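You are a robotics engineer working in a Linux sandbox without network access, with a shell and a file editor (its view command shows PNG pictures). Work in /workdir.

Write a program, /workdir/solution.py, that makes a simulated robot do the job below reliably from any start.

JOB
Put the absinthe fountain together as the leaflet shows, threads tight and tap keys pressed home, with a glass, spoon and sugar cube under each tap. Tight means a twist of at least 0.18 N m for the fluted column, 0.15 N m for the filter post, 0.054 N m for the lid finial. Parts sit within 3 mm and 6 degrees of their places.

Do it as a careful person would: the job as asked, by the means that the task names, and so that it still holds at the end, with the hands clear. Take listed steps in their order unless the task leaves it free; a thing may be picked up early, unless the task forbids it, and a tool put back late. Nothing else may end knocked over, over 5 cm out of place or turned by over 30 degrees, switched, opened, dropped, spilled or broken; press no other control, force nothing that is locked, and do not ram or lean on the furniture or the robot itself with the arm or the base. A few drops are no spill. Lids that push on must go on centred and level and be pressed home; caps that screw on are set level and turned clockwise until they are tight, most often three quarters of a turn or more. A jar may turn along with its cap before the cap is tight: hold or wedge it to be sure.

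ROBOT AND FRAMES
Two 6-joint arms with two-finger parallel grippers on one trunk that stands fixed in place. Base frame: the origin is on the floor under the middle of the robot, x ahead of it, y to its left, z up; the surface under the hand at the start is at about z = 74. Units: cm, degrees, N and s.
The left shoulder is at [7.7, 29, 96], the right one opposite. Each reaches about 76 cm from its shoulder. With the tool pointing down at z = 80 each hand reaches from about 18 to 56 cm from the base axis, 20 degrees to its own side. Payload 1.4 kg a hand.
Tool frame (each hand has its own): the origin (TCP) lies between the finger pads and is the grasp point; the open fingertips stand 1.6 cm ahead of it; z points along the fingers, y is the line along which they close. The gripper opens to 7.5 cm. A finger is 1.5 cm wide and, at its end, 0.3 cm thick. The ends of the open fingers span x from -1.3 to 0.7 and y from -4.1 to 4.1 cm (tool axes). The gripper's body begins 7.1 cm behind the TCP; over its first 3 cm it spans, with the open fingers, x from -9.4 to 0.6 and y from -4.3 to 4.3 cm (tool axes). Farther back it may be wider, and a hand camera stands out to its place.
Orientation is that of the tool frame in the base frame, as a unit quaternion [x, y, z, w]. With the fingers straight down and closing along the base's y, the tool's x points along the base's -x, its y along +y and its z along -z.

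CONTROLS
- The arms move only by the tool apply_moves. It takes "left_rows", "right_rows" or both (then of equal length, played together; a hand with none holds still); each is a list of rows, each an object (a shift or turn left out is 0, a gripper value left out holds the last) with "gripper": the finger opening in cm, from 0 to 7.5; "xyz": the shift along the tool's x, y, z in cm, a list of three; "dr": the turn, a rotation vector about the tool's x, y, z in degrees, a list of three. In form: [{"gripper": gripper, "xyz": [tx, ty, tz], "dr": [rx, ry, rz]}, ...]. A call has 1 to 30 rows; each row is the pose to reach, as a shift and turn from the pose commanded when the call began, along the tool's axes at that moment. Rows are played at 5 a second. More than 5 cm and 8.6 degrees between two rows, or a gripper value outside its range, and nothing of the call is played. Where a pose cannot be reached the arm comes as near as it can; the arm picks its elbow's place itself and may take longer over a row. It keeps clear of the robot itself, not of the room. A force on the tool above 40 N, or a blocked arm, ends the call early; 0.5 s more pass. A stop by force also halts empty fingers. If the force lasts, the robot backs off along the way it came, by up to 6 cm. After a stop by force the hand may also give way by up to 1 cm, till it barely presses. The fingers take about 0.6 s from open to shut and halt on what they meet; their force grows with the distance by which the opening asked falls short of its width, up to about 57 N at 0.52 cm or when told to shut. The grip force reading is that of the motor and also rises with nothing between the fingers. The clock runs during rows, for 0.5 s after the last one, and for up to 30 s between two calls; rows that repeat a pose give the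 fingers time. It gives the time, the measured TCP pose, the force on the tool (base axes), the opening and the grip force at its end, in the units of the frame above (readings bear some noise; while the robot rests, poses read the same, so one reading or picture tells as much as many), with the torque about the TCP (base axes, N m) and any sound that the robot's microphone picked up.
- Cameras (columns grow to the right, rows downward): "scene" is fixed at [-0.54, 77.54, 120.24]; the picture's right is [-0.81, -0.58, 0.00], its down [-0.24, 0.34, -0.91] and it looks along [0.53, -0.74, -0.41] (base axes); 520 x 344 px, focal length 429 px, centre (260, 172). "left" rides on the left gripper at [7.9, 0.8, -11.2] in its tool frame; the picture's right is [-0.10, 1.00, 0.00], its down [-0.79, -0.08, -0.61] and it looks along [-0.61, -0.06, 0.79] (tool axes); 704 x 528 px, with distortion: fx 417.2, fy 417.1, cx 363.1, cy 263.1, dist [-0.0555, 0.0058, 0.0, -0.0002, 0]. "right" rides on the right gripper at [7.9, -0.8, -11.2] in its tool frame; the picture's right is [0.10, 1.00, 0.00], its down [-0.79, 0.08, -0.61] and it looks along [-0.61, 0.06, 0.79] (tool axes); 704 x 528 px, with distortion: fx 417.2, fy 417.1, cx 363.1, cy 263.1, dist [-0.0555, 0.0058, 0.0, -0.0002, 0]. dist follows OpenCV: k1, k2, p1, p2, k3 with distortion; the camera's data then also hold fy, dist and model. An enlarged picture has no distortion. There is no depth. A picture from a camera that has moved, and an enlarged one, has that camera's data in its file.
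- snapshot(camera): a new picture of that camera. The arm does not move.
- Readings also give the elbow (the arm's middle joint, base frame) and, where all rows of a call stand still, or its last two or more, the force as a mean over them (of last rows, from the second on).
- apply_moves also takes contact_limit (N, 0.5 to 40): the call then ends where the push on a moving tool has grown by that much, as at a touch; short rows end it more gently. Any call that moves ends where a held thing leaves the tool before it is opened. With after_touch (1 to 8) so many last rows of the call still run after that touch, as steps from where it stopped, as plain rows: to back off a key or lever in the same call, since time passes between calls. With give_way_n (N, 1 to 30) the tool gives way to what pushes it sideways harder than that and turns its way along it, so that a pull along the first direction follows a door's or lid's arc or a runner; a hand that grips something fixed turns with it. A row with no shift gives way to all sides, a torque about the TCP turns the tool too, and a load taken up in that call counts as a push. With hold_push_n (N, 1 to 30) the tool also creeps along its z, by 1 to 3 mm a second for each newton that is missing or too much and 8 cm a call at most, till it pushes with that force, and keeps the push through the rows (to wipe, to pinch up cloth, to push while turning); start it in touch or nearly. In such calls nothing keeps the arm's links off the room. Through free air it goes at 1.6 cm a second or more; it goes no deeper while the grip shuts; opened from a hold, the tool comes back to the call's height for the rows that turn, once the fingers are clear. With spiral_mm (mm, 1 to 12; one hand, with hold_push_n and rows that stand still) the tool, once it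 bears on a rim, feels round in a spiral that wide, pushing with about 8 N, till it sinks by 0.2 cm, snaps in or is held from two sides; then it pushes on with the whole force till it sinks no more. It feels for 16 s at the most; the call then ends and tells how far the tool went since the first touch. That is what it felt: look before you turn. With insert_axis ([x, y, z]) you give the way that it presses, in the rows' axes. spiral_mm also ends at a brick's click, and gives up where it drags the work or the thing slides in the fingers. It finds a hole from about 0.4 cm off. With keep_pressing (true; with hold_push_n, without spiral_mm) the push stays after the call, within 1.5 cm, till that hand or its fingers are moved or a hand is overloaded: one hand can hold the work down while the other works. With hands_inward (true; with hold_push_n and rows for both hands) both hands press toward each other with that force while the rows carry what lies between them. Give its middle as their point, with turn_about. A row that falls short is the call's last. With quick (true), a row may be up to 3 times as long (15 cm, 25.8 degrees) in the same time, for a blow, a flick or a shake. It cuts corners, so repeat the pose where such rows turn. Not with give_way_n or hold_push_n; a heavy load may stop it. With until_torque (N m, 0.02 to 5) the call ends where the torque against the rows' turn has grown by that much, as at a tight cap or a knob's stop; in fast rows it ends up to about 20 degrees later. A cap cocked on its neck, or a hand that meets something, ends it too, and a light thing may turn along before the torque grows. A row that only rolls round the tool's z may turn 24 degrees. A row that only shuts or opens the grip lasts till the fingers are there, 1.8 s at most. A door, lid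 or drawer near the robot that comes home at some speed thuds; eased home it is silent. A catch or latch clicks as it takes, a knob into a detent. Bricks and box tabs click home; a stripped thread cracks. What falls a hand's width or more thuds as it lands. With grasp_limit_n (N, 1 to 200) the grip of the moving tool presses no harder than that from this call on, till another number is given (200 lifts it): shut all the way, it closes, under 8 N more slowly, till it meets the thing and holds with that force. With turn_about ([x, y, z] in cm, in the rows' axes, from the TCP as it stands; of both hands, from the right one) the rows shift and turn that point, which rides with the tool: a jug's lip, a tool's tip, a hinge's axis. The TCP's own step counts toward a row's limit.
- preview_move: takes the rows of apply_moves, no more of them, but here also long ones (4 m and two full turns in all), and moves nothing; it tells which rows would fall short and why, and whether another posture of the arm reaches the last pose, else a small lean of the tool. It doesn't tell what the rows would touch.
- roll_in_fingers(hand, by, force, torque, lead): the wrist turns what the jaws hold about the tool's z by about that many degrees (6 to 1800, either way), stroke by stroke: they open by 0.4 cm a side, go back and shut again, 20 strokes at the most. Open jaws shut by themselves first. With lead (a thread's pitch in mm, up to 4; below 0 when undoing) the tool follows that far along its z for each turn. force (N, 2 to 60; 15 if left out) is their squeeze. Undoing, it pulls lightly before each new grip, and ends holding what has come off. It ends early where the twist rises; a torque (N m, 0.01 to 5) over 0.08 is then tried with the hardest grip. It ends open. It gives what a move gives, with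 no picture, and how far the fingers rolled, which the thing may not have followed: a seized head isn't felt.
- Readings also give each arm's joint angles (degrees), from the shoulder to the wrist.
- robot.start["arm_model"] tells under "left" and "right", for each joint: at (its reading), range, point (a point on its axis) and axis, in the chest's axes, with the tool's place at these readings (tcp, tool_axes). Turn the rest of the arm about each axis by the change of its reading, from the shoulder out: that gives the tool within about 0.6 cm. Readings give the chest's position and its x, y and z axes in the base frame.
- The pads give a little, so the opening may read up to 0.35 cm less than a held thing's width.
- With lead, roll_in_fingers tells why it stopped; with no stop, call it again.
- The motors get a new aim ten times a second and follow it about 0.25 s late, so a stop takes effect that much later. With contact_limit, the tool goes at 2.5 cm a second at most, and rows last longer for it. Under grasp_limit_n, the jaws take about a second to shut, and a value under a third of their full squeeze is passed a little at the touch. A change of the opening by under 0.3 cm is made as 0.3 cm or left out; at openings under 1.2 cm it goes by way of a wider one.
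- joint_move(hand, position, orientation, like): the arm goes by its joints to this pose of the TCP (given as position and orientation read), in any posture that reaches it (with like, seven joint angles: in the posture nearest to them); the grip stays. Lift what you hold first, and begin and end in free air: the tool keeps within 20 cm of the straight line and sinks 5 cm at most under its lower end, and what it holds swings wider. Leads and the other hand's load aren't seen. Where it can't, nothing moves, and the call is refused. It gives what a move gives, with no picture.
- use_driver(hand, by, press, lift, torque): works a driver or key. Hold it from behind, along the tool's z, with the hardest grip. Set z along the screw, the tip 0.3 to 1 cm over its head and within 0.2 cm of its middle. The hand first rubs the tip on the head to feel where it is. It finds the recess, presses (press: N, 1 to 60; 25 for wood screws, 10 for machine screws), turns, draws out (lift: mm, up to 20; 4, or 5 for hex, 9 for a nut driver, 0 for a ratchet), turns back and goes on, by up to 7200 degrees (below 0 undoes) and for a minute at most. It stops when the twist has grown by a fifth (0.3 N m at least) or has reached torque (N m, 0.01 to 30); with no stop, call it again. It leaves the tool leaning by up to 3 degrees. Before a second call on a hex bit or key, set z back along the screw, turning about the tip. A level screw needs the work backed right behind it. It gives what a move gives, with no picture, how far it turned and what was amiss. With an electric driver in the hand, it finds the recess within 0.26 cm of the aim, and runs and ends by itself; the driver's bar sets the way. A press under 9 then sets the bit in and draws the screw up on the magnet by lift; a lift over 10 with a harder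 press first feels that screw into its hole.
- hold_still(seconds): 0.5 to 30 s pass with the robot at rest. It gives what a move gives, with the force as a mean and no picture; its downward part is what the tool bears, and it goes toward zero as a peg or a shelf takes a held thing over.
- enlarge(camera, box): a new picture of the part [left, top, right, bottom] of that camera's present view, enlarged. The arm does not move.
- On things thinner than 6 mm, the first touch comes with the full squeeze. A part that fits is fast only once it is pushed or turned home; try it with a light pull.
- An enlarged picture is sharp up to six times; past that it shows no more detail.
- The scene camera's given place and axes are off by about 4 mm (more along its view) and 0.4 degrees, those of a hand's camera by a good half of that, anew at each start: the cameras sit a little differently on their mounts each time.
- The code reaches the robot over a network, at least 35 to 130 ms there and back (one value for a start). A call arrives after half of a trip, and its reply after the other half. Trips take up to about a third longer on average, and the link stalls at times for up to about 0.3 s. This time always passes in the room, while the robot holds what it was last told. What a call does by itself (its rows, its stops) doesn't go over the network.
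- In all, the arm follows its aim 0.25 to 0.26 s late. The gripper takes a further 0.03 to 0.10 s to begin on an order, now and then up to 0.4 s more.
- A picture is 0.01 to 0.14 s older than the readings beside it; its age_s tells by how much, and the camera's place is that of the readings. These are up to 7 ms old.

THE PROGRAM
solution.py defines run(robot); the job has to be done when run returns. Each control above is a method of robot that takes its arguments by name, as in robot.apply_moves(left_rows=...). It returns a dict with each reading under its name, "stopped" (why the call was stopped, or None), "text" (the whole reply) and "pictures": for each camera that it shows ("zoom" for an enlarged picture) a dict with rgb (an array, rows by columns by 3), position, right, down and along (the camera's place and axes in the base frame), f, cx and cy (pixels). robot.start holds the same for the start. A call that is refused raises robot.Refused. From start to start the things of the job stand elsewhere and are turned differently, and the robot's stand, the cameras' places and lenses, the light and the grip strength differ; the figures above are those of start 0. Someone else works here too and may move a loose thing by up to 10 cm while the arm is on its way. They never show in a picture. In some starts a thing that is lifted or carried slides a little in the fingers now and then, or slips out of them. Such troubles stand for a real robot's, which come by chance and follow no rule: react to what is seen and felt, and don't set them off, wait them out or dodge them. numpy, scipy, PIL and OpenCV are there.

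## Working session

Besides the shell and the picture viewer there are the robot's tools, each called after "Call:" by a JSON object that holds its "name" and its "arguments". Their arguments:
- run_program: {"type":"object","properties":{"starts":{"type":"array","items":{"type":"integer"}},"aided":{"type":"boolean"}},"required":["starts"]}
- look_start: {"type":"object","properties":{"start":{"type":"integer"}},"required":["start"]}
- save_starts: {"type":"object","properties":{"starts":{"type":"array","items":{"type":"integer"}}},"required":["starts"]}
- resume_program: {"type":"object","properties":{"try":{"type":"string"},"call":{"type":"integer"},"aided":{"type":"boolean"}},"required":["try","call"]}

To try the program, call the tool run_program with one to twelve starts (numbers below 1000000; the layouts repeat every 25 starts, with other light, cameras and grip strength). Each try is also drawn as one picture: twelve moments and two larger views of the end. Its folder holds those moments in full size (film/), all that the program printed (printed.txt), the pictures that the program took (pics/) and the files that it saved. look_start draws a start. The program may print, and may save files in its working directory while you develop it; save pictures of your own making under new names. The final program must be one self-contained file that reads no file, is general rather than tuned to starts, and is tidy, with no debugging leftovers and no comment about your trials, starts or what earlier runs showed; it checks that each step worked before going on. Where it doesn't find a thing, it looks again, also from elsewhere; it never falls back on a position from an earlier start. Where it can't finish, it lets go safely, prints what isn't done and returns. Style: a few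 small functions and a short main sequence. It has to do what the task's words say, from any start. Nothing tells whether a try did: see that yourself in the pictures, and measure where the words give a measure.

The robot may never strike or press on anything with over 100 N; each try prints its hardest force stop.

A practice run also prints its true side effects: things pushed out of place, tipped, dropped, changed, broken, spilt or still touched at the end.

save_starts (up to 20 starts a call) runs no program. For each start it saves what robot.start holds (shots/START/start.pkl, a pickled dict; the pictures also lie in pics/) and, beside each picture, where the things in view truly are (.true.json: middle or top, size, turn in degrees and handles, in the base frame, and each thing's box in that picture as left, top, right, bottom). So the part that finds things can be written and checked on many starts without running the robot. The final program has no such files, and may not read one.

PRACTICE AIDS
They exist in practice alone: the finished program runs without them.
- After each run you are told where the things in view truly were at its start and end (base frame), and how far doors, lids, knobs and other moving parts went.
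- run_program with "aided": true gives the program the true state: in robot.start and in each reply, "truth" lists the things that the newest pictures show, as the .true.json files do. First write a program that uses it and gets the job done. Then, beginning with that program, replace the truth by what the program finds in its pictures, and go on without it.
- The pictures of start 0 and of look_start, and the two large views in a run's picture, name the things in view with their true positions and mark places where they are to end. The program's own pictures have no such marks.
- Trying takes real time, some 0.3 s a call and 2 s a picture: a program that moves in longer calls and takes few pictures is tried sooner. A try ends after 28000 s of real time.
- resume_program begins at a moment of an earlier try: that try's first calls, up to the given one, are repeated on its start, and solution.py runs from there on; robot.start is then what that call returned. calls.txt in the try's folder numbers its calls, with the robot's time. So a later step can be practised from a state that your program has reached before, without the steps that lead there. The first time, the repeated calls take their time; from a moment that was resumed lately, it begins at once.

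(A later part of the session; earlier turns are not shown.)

View /workdir/runs/023_start2/film.png

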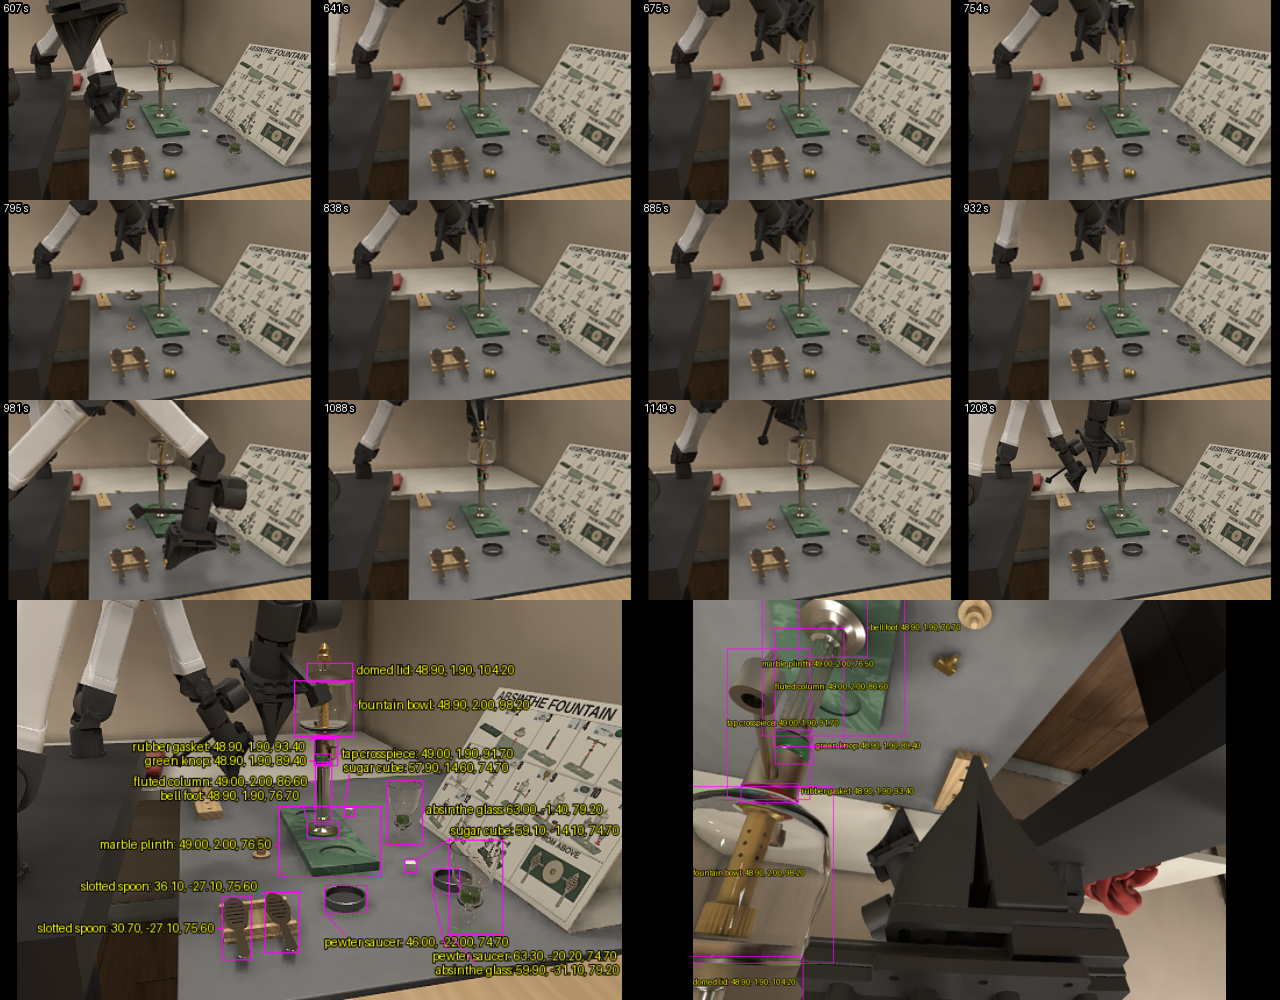

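```bash
cd /workdir; wc -l src/*.py; cat solution.py
```

```text
  107 src/a_head.py
  215 src/b_shapes.py
  104 src/c_arm.py
  133 src/d_filter.py
  125 src/e_vision.py
  244 src/f_motion.py
  122 src/g_world.py
  309 src/h_find.py
  237 src/k_plan.py
  230 src/m_hands.py
   24 src/r_job.py
 1850 total
exec(open('/workdir/tools/dev.py').read())
def put(w,th):
    for n in range(4):
        m=next_move(w,th); print(show(m),end='; ')
        try: carry(w,m)
        except Lost as e:
            print('LOST',e); mark(w,'lost'); find_again(w,m.thing); continue
        if m.place is th.place: break
        mark(w,'moved')
    w.loose.remove(th); mark(w,th.kind)
    finish(w,th)
def finish(w,th):
    if th.kind in THREADS: screw(w,th); mark(w,th.kind+'tight')
    if th.kind=='key': press_home(w,th); mark(w,'pressed')
@guard
def run(w):
    for k in w.things:
        if k.kind=='key': k.place.seat[2,3]=1.8; k.place.entry=1.2
    p=get(w,'post'); p.local=rise(-.2)@p.local; finish(w,p)
    while w.loose: put(w,w.loose[0])
```

```bash
cd /workdir; cat src/a_head.py src/b_shapes.py src/c_arm.py
```

```text
"""Puts the absinthe fountain together.

Every part has a small solid model. The models' edges are fitted to the camera pictures, and one
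Kalman filter holds the places of the parts together with the errors of the arms and cameras.
Lengths are in cm, angles in degrees, forces in N; poses are 4 x 4 matrices.
"""
import collections
import contextlib
import itertools

import cv2
import numpy as np
from scipy.spatial import ConvexHull, cKDTree
from scipy.spatial.transform import Rotation

cv2.setNumThreads(1)
RNG = np.random.default_rng(0)
TABLE = 74.0
UP = np.array([0.0, 0.0, 1.0])


class Failed(Exception):
    """A step did not work out."""


# ---------------------------------------------------------------- poses

def norm(v):
    return float(np.linalg.norm(v))


def unit(v):
    return v / np.maximum(np.linalg.norm(v, axis=-1, keepdims=True), 1e-9)


def pose(p=(0, 0, 0), turn=(0, 0, 0)):
    """The pose at p, turned by a rotation vector."""
    T = np.eye(4)
    T[:3, :3] = cv2.Rodrigues(np.radians(np.asarray(turn, float)))[0]
    T[:3, 3] = p
    return T


def spin(angle):
    return pose(turn=(0, 0, angle))


def rise(height):
    return pose((0, 0, height))


def inv(T):
    out = np.eye(4)
    out[:3, :3] = T[:3, :3].T
    out[:3, 3] = -T[:3, :3].T @ T[:3, 3]
    return out


def apply(T, points):
    return np.asarray(points, float) @ T[:3, :3].T + T[:3, 3]


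def moved(T, p):
    """T with its origin at p."""
    out = T.copy()
    out[:3, 3] = p
    return out


def turn_of(T):
    return Rotation.from_matrix(T[:3, :3]).as_rotvec(degrees=True)


def twist(x):
    """The pose for a small turn x[:3] and shift x[3:]."""
    return pose(x[3:], x[:3])


def untwist(T):
    return np.r_[turn_of(T), T[:3, 3]]


def adjoint(T):
    """Carries a twist from T's own axes to its parent's."""
    R, (x, y, z) = T[:3, :3], T[:3, 3]
    A = np.zeros((6, 6))
    A[:3, :3] = A[3:, 3:] = R
    A[3:, :3] = np.radians([[0, -z, y], [z, 0, -x], [-y, x, 0]]) @ R
    return A


def heading(v):
    return np.degrees(np.arctan2(v[1], v[0]))


def wrap(angle, period=360):
    return (angle + period / 2) % period - period / 2


def lean(T):
    """How far T's z is from upright."""
    return np.degrees(np.arccos(np.clip(T[2, 2], -1, 1)))


def aimed(p, yaw, pitch, roll=0):
    """The tool at p, heading along yaw and pointing pitch below the horizon."""
    return pose(p, (0, 0, yaw)) @ pose(turn=(0, 90 + pitch, 0)) @ spin(roll)


# ---------------------------------------------------------------- solid models

def along(a, b, step):
    """Points spread over the line from a to b."""
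    n = max(1, int(round(norm(np.subtract(b, a)) / step)))
    return np.asarray(a, float) + np.outer((np.arange(n) + 0.5) / n, np.subtract(b, a))


def circle(r, z=0.0, x=0.0, y=0.0, n=40):
    a = np.linspace(0, 2 * np.pi, n + 1)
    return np.c_[x + r * np.cos(a), y + r * np.sin(a), np.full(n + 1, z)]


class Lathe:
    """A turned solid. Its outline (r, z) runs from the bottom outward, up and back in."""

    def __init__(self, outline, at=None, step=0.2):
        self.at, self.step = np.eye(4) if at is None else at, step
        self.outline = rz = np.array(outline, float)
        run = np.diff(rz, axis=0)
        self.normals = unit(np.c_[run[:, 1], -run[:, 0]])
        faces = np.r_[self.normals[:1], self.normals, self.normals[-1:]]
        rings = []
        for (r, z), a, b in zip(rz, faces, faces[1:]):
            if r > 0.1:
                out = circle(1, n=int(np.clip(6.3 * r / step, 14, 80)))[:-1]
                rings.append(np.c_[out * r + z * UP, np.cross(UP, out), out * a[0] + a[1] * UP,
                                   out * b[0] + b[1] * UP, np.full(len(out), a @ b < 0.8)])
        self.creases = np.concatenate(rings)
        sides = [(along(a, b, step), n, unit(b - a)) for a, b, n in zip(rz, rz[1:], self.normals) if abs(n[0]) > 0.3]
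        self.sides = np.concatenate([np.c_[p, np.tile(np.r_[n, t], (len(p), 1))] for p, n, t in sides])

    def limbs(self, eye):
        """Where the round sides turn away from the eye: points, directions, normals."""
        r, z, nr, nz, tr, tz = self.sides.T
        c = (nr * r - nz * (eye[2] - z)) / (nr * (norm(eye[:2]) + 1e-6))
        out = []
        for sign in (1, -1):
            a = np.arctan2(eye[1], eye[0]) + sign * np.arccos(np.clip(c, -1, 1))
            x, y = np.cos(a), np.sin(a)
            out.append(np.c_[r * x, r * y, z, tr * x, tr * y, tz, nr * x, nr * y, nz][abs(c) < 1])
        return np.concatenate(out)

    def hides(self, points, eye):
        d = eye - points
        (r0, z0), (r1, z1) = self.outline[:-1].T, self.outline[1:].T
        px, py, pz, dx, dy, dz = np.c_[points, d].T[:, :, None]
        dz1 = np.where(abs(z1 - z0) < 1e-4, 1e-4, z1 - z0)
        u0, du = (pz - z0) / dz1, dz / dz1
        ra, rb = r0 + (r1 - r0) * u0, (r1 - r0) * du
        a, b, c = dx * dx + dy * dy - rb * rb, px * dx + py * dy - ra * rb, px * px + py * py - ra * ra
        root = b * b - a * c
        t = (-b + np.sqrt(abs(root)) * np.array([1, -1])[:, None, None]) / (a + 1e-12)
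        return ((root > 0) & (t > 0) & (t < 1) & (abs(u0 + t * du - 0.5) <= 0.5)).any((0, 2))

    def surface(self, step):
        rz = np.concatenate([along(a, b, step) for a, b in zip(self.outline, self.outline[1:])] + [self.outline])
        return np.concatenate([circle(r, z, n=int(6.3 * r / step) + 4) for r, z in rz])


class Hull:
    """A convex solid round some corners. Without `sharp`, only its outline shows."""

    def __init__(self, corners, step=0.2, sharp=True):
        self.at, self.hull = np.eye(4), ConvexHull(np.array(corners, float))
        self.planes = np.unique(self.hull.equations.round(6), axis=0)
        creases = []
        for i, face in enumerate(self.hull.simplices):
            for k, j in enumerate(self.hull.neighbors[i]):
                n, m = self.hull.equations[[i, j], :3]
                if j > i and n @ m < 0.9999:
                    a, b = self.hull.points[np.delete(face, k)]
                    p = along(a, b, step)
                    creases.append(np.c_[p, np.tile(np.r_[unit(b - a), n, m, sharp and n @ m < 0.6], (len(p), 1))])
        self.creases = np.concatenate(creases)

    def limbs(self, eye):
        return np.zeros((0, 9))

    def gap(self, points):
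        """About how far the points lie outside."""
        return (points @ self.planes[:, :3].T + self.planes[:, 3]).max(-1)

    def hides(self, points, eye):
        here, there = (x @ self.planes[:, :3].T + self.planes[:, 3] for x in (points, eye))
        t = here / (here - there + 1e-12)
        enter, leave = np.where(here > there, t, 0).max(1), np.where(here < there, t, 1).min(1)
        return (np.maximum(enter, 0) < np.minimum(leave, 1))

    def surface(self, step):
        out = []
        for a, b, c in self.hull.points[self.hull.simplices]:
            n = int(max(norm(a - b), norm(a - c), norm(b - c)) / step) + 1
            u, v = np.mgrid[:n + 1, :n + 1].reshape(2, -1) / n
            out.append((a + np.outer(u, b - a) + np.outer(v, c - a))[u + v < 1.001])
        return np.concatenate(out)


class Mark:
    """A line drawn on a face that looks along normal."""

    def __init__(self, line, normal=UP, step=0.2):
        self.at, line = np.eye(4), np.array(line, float)
        runs = [(along(a, b, step), unit(b - a)) for a, b in zip(line, line[1:])]
        self.creases = np.concatenate([np.c_[p, np.tile(np.r_[t, normal, normal, 1], (len(p), 1))] for p, t in runs])

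    def limbs(self, eye):
        return np.zeros((0, 9))

    def hides(self, points, eye):
        return np.zeros(len(points), bool)

    def surface(self, step):
        return self.creases[:, :3]


def box(x, y, z, step=0.2, sharp=True):
    return Hull(list(itertools.product(x, y, z)), step, sharp)


def thinned(points, step):
    return points[np.unique((points / step).round(), axis=0, return_index=True)[1]]


class Shape:
    """Several solids that make up one thing. Pieces in `bulk` take up room but show no edges."""

    def __init__(self, *pieces, bulk=(), clear=False, step=0.5):
        self.pieces, self.solids, self.clear = pieces, pieces + tuple(bulk), clear
        self.round = len(self.solids) == 1 and isinstance(self.solids[0], Lathe)
        self.cloud = thinned(np.concatenate([apply(s.at, s.surface(step)) for s in self.solids]), step * 0.8)
        self.middle = (self.cloud.min(0) + self.cloud.max(0)) / 2
        self.radius = np.linalg.norm(self.cloud - self.middle, axis=1).max()

    def hides(self, points, eye):
        """Which points it hides from the eye (both in its own axes)."""
        hidden = np.zeros(len(points), bool)
        rays = unit(points - eye)
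        near = np.linalg.norm(np.cross(self.middle - eye, rays), axis=1) < self.radius + 0.3
        if near.any() and not self.clear:
            for s in self.solids:
                hidden[near] |= s.hides(apply(inv(s.at), points[near]), apply(inv(s.at), eye))
        return hidden

    def edges(self, eye):
        """The edge points that the eye sees, and the edges' directions there."""
        out = []
        for s in self.pieces:
            local, c = apply(inv(s.at), eye), s.creases
            a, b = (((local - c[:, :3]) * c[:, k:k + 3]).sum(1) > 0 for k in (6, 9))
            keep = (a != b) | ((c[:, 12] > 0) & (a | self.clear))
            e = np.r_[np.c_[c[:, :6], unit(c[:, 6:9] + c[:, 9:12])][keep], s.limbs(local)]
            out.append(np.c_[apply(s.at, e[:, :3]), e[:, 3:6] @ s.at[:3, :3].T, e[:, 6:] @ s.at[:3, :3].T])
        e = np.concatenate(out)
        e = e[~self.hides(e[:, :3] + 0.04 * e[:, 6:], eye)]
        return e[:, :3], e[:, 3:6]


def spoon_shape():
    half = [(-4.6, 0), (-3.15, 1.12), (-0.4, 1.65), (0.4, 1.65), (3.15, 1.12), (4.2, 0.45), (9.5, 0.67), (10.15, 0.2)]
    rim = [(x, y, 0.2) for x, y in half] + [(x, -y, 0.2) for x, y in half[::-1]]
    slots = [Mark([(s * x + d, -w, 0.2), (s * x + d, w, 0.2)], step=0.4)
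             for x, w in ((0.5, 1.0), (1.5, 0.9), (2.4, 0.6)) for s in (1, -1) for d in (0.1, -0.1)]
    blade = Hull([(x, s * y, z) for x, y in half[:6] for s in (1, -1) for z in (0, 0.15)])
    return Shape(Mark(rim), *slots, bulk=[blade, box((4.2, 10), (-0.45, 0.45), (0, 0.15))])


def crosspiece_shape():
    tap = [(0, 0.1), (0.25, 0.1), (0.3, 1.0), (0.87, 1.3), (0.87, 3), (0.43, 3), (0.43, 1.6), (0, 1.6)]
    hub = [(0.46, 0), (1.7, 0), (1.7, 2.88), (1.58, 3), (0.46, 3), (0.46, 0)]
    arms = [Lathe([(0.35, 1.8), (0.35, 9.1)], pose((0, 0, 2.2), (0, 90 * s, 0)), 0.35) for s in (1, -1)]
    return Shape(Lathe(hub), Lathe(tap, pose((10, 0, 0))), Lathe(tap, pose((-10, 0, 0))), *arms)


def key_shape():
    paddle = [np.multiply(signs, (1.15, 0.3, 0.75) - 0.13 * inward) + 2.25 * UP
              for signs in itertools.product((1, -1), repeat=3) for inward in 1 - np.eye(3)]
    return Shape(Lathe([(0, 0), (0.27, 0), (0.4, 0.22), (0.4, 1.2), (0.7, 1.2), (0.7, 1.5), (0, 1.5)], step=0.12),
                 Hull(paddle, 0.12, sharp=False), step=0.4)


SHAPES = {
    "plinth": Shape(box((-15, 15), (-5.5, 5.5), (0, 1.6), 0.5), Mark(circle(3, 1.6, 10), step=0.5),
                    Mark(circle(3, 1.6, -10), step=0.5), Lathe([(0.39, 1.6), (0.39, 4.9), (0.3, 5), (0, 5)]), step=0.8),
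    "foot": Shape(Lathe([(0.46, 0), (2.9, 0), (2.9, 0.3), (2, 0.5), (1.3, 1.1), (1.3, 2.2), (0.46, 2.2), (0.46, 0)])),
    "column": Shape(Lathe([(0, 0), (1.4, 0), (1.4, 0.6), (1.15, 0.93), (1.15, 10.2), (1.4, 10.2), (1.4, 10.8), (0.39, 10.8),
                           (0.39, 17.45), (0.28, 17.6), (0, 17.6)], step=0.25)),
    "knop": Shape(Lathe([(0.46, 0), (1.2, 0), (1.5, 0.17), (1.6, 0.45), (1.6, 1.1), (1.5, 1.38), (1.15, 1.56), (0.46, 1.6),
                         (0.46, 0)])),
    "crosspiece": crosspiece_shape(),
    "gasket": Shape(Lathe([(0.46, 0), (1.8, 0), (1.8, 0.5), (0.46, 0.5), (0.46, 0)])),
    "stand": Shape(Lathe([(0, 0), (1.5, 0), (1.5, 0.5), (0.8, 0.5), (0.8, 1.4), (0.35, 1.4), (0.35, 2.2), (0, 2.2)])),
    "bowl": Shape(Lathe([(2.4, 0), (3.5, 0.45), (4.25, 1.3), (4.95, 4), (4.9, 4.8), (4.5, 8.2), (4.5, 9), (4.2, 9), (4.2, 8.9)],
                        step=0.35), clear=True),
    "post": Shape(Lathe([(0.44, 1), (0.44, 0), (1.2, 0), (1.2, 0.4), (0.85, 0.6), (0.85, 5.9), (1.3, 6.1), (1.3, 7.59),
                         (1.19, 7.7), (0, 7.7)])),
    "lid": Shape(Lathe([(0, 0), (4.05, 0), (4.05, 0.6), (4.65, 0.6), (4.65, 0.75), (3.2, 1.55), (0.9, 2.2), (0.9, 3.4),
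                        (0.3, 3.4), (0.3, 4.3), (0.2, 4.4), (0, 4.4)], step=0.25)),
    "finial": Shape(Lathe([(0.35, 1), (0.35, 0), (1, 0), (1.11, 0.1), (1.11, 1.1), (0.66, 1.36), (0.76, 1.6), (0.87, 1.92),
                           (0.79, 2.3), (0.55, 2.7), (0, 3.2)], step=0.12)),
    "key": key_shape(),
    "saucer": Shape(Lathe([(0, 0), (2.9, 0), (2.9, 1.4), (2.65, 1.4), (2.65, 0.3), (0, 0.3)], step=0.3)),
    "glass": Shape(Lathe([(2.4, 0.1), (0.7, 0.5), (0.55, 1), (0.55, 2), (1.3, 2.7), (1.6, 3.5), (1.4, 4.6), (1.5, 5.1), (2.35, 6.3),
                          (2.65, 7.8), (3.05, 10.5), (2.9, 10.5), (2.9, 10.4)], step=0.3), clear=True),
    "spoon": spoon_shape(),
    "sugar": Shape(box((-0.8, 0.8), (-0.8, 0.8), (0, 1.5), 0.12)),
    "rack": Shape(box((-9.5, 9.5), (-2.5, 2.5), (0, 1.8), 0.4), Mark(circle(0.46, 1.8, 3.5, n=14)),
                  Mark(circle(0.46, 1.8, 7.5, n=14)),
                  bulk=[Lathe([(0.35, 1.8), (0.35, 2.8), (0, 2.8)], pose((x, 0, 0))) for x in (-2.2, -7.3)], step=0.7),
    "rest": Shape(box((-4.75, 4.75), (-4.75, 4.75), (0, 0.6), 0.4),
                  *[box((x - 0.38, x + 0.38), (-4.75, 4.75), (0.6, 1.5), 0.4) for x in (-3.15, 3.15)], step=0.7),
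    "leaflet": Shape(Hull([(x, y, z) for x, z in ((0, 0), (14.85, 25.7), (15.3, 25.5), (15.3, 0)) for y in (-21, 21)], 1), step=1.2),
}


# ---------------------------------------------------------------- the arms' geometry
# side is 1 for the left arm and -1 for the right; poses here are relative to the shoulder.

LIMITS = np.array([[-146, 171], [-86, 116], [24, 173], [-86, 86], [18, 162], [-116, 116]], float)
HOME_ANGLES = np.array([0, 0, 90, 90, 90, 0], float)
JOINT_POINTS = np.array([[0, 0, 0], [2, 0, 0], [2, 0, 26.4], [26.5, 0, 32.4], [26.5, 0, 25], [26.5, 0, 20]])
HOME_TOOL = pose((22.1, 0, 8.37), (0, 180, 0))
LINK_WEIGHTS = [(1, (2, 0, 13), 12), (2, (14, 0, 31), 10), (3, (27, 0, 27), 4.5), (4, (26.5, 0, 22), 4), (5, (26, 0, 16), 7)]


def joint_axes(side):
    return np.array([[0, 0, -side], [0, 1, 0], [0, 1, 0], [0, 1, 0], [side, 0, 0], [0, 0, side]], float)


def links(side, q):
    """How each link lies, as a motion from the home posture."""
    T, out = np.eye(4), []
    for point, axis, angle in zip(JOINT_POINTS, joint_axes(side), q - HOME_ANGLES):
        step = pose(turn=axis * angle)
        step[:3, 3] = point - step[:3, :3] @ point
        T = T @ step
        out.append(T)
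    return np.array(out)


def forward(side, q):
    return links(side, q)[-1] @ HOME_TOOL


def joint_lines(side, frames):
    """A point on each joint's axis, and that axis."""
    return (np.einsum("nij,nj->ni", frames[:, :3, :3], JOINT_POINTS) + frames[:, :3, 3],
            np.einsum("nij,nj->ni", frames[:, :3, :3], joint_axes(side)))


def levers(side, q, point=(0, 0, 0)):
    """How a point in tool axes moves per radian of each joint; also each joint's torque per force there."""
    frames = links(side, q)
    points, axes = joint_lines(side, frames)
    return np.cross(axes, apply(frames[-1] @ HOME_TOOL, point) - points)


def gravity_torques(side, q):
    frames, torques = links(side, q), np.zeros(6)
    points, axes = joint_lines(side, frames)
    for link, centre, weight in LINK_WEIGHTS:
        torques[:link + 1] -= weight * np.cross(axes, apply(frames[link], centre) - points)[:link + 1, 2] / 100
    return torques


def inverse(side, T):
    """The joint angles for tool poses; not numbers beyond the arm's length."""
    x, y, z, p = np.moveaxis(T[..., :3, :], (-1, -2), (0, 1))
    wrist = p - 4.4 * x - 16.63 * z
    h = np.arctan2(wrist[1], wrist[0])
    c, s = np.cos(h), np.sin(h)
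    dip = (np.arctan2(c * z[0] + s * z[1], z[2]) + 1) % (2 * np.pi) - 1
    u, v = np.hypot(*wrist[:2]) - 2 - 7.4 * np.sin(dip), wrist[2] - 7.4 * np.cos(dip)
    upper, fore = 26.4, np.hypot(24.5, 6)
    bend = (u * u + v * v - upper ** 2 - fore ** 2) / (2 * upper * fore)
    bend = np.arccos(np.where(abs(bend) < 1, bend, np.nan))
    q2 = np.arctan2(u, v) - np.arctan2(fore * np.sin(bend), upper + fore * np.cos(bend))
    q3 = bend + np.arctan2(6, 24.5)
    x0 = np.array([c * np.cos(dip), s * np.cos(dip), -np.sin(dip)])
    q5 = np.pi / 2 + side * np.arcsin(np.clip(c * z[1] - s * z[0], -1, 1))
    return np.degrees(np.stack([-side * h, q2, q3, dip - q2 - q3, q5, side * np.arctan2((y * x0).sum(0), (x * x0).sum(0))], -1))


def finger_hulls(sign):
    """One finger in tool axes, with its pad at y = 0."""
    tip = [(0.75, 0, 1.6), (0.75, 0.15, 1.6), (-0.3, 0, 1.6), (-0.3, 0.15, 1.6)]
    waist = [(0.75, 0, -1.3), (0.75, 0.62, -1.3), (-2.9, 0, -1.3), (-2.7, 0.5, -1.3)]
    knee = [(0.75, 0.05, -3.5), (0.75, 1.6, -3.5), (-4.9, 0.05, -3.5), (-4.7, 1.3, -3.5)]
    root = [(0.8, 0.2, -7), (0.8, 2.35, -7), (0.8, 2.35, -5.3), (-9.3, 0.2, -5.4), (-9.3, 2.35, -5.6), (-9.3, 2.35, -7),
            (-9.3, 0.2, -7)]
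    return [Hull(np.array(a + b) * (1, sign, 1), 2) for a, b in ((tip, waist), (waist, knee), (knee, root))]


def rod(a, b, r):
    """A six-sided bar from a to b."""
    a, b = np.array(a, float), np.array(b, float)
    u = unit(np.cross(b - a, (0.1, 1, 0.2)))
    ring = circle(r * 1.08, n=6)[:-1, :2] @ [u, unit(np.cross(b - a, u))]
    return Hull(np.r_[a + ring, b + ring], 5)


def balls(hull, step, radius):
    """Points over a hull's surface, each with the room that it needs."""
    points = thinned(hull.surface(step / 2), step)
    return np.c_[np.r_[points, hull.hull.points], np.full(len(points) + len(hull.hull.points), radius)]


FINGERS = {s: Shape(bulk=finger_hulls(s), step=2) for s in (1, -1)}
PALM = Shape(bulk=[box((-9.4, 1), (-4.3, 4.3), (-10.5, -6.2), 5), rod((-4.4, 0, -10), (-4.4, 0, -20), 2.9)], step=2)
STALK = Shape(bulk=[rod((-1.5, 0, -12), (8, 0, -12), 0.7),
                    Hull([(8.7 + x, y, -11.9 + z) for x, z in ((1.7, 0), (0, 1.7), (-1.7, 0), (0, -1.7)) for y in (-2, 2)], 5)],
              step=2)
LINKS = {1: Shape(bulk=[rod((2, 0, -8), (2, 0, 28), 4.5)], step=4), 2: Shape(bulk=[rod((0, 0, 29), (28, 0, 32.4), 4)], step=4),
         3: Shape(bulk=[rod((26.5, 0, 34), (26.5, 0, 25), 3.6), rod((29, 0, 25), (36.3, 0, 25), 3.2)], step=3)}
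FINGER_BALLS = np.concatenate([balls(h, *x) for h, x in zip(FINGERS[1].solids, ((0.45, 0), (0.7, 0.1), (1.4, 0.4)))])
PALM_BALLS = np.concatenate([balls(h, 1.6, 0.5) for h in PALM.solids + STALK.solids])
LINK_BALLS = {k: np.concatenate([balls(h, 2.2, 0.8) for h in LINKS[k].solids]) for k in (2, 3)}
```

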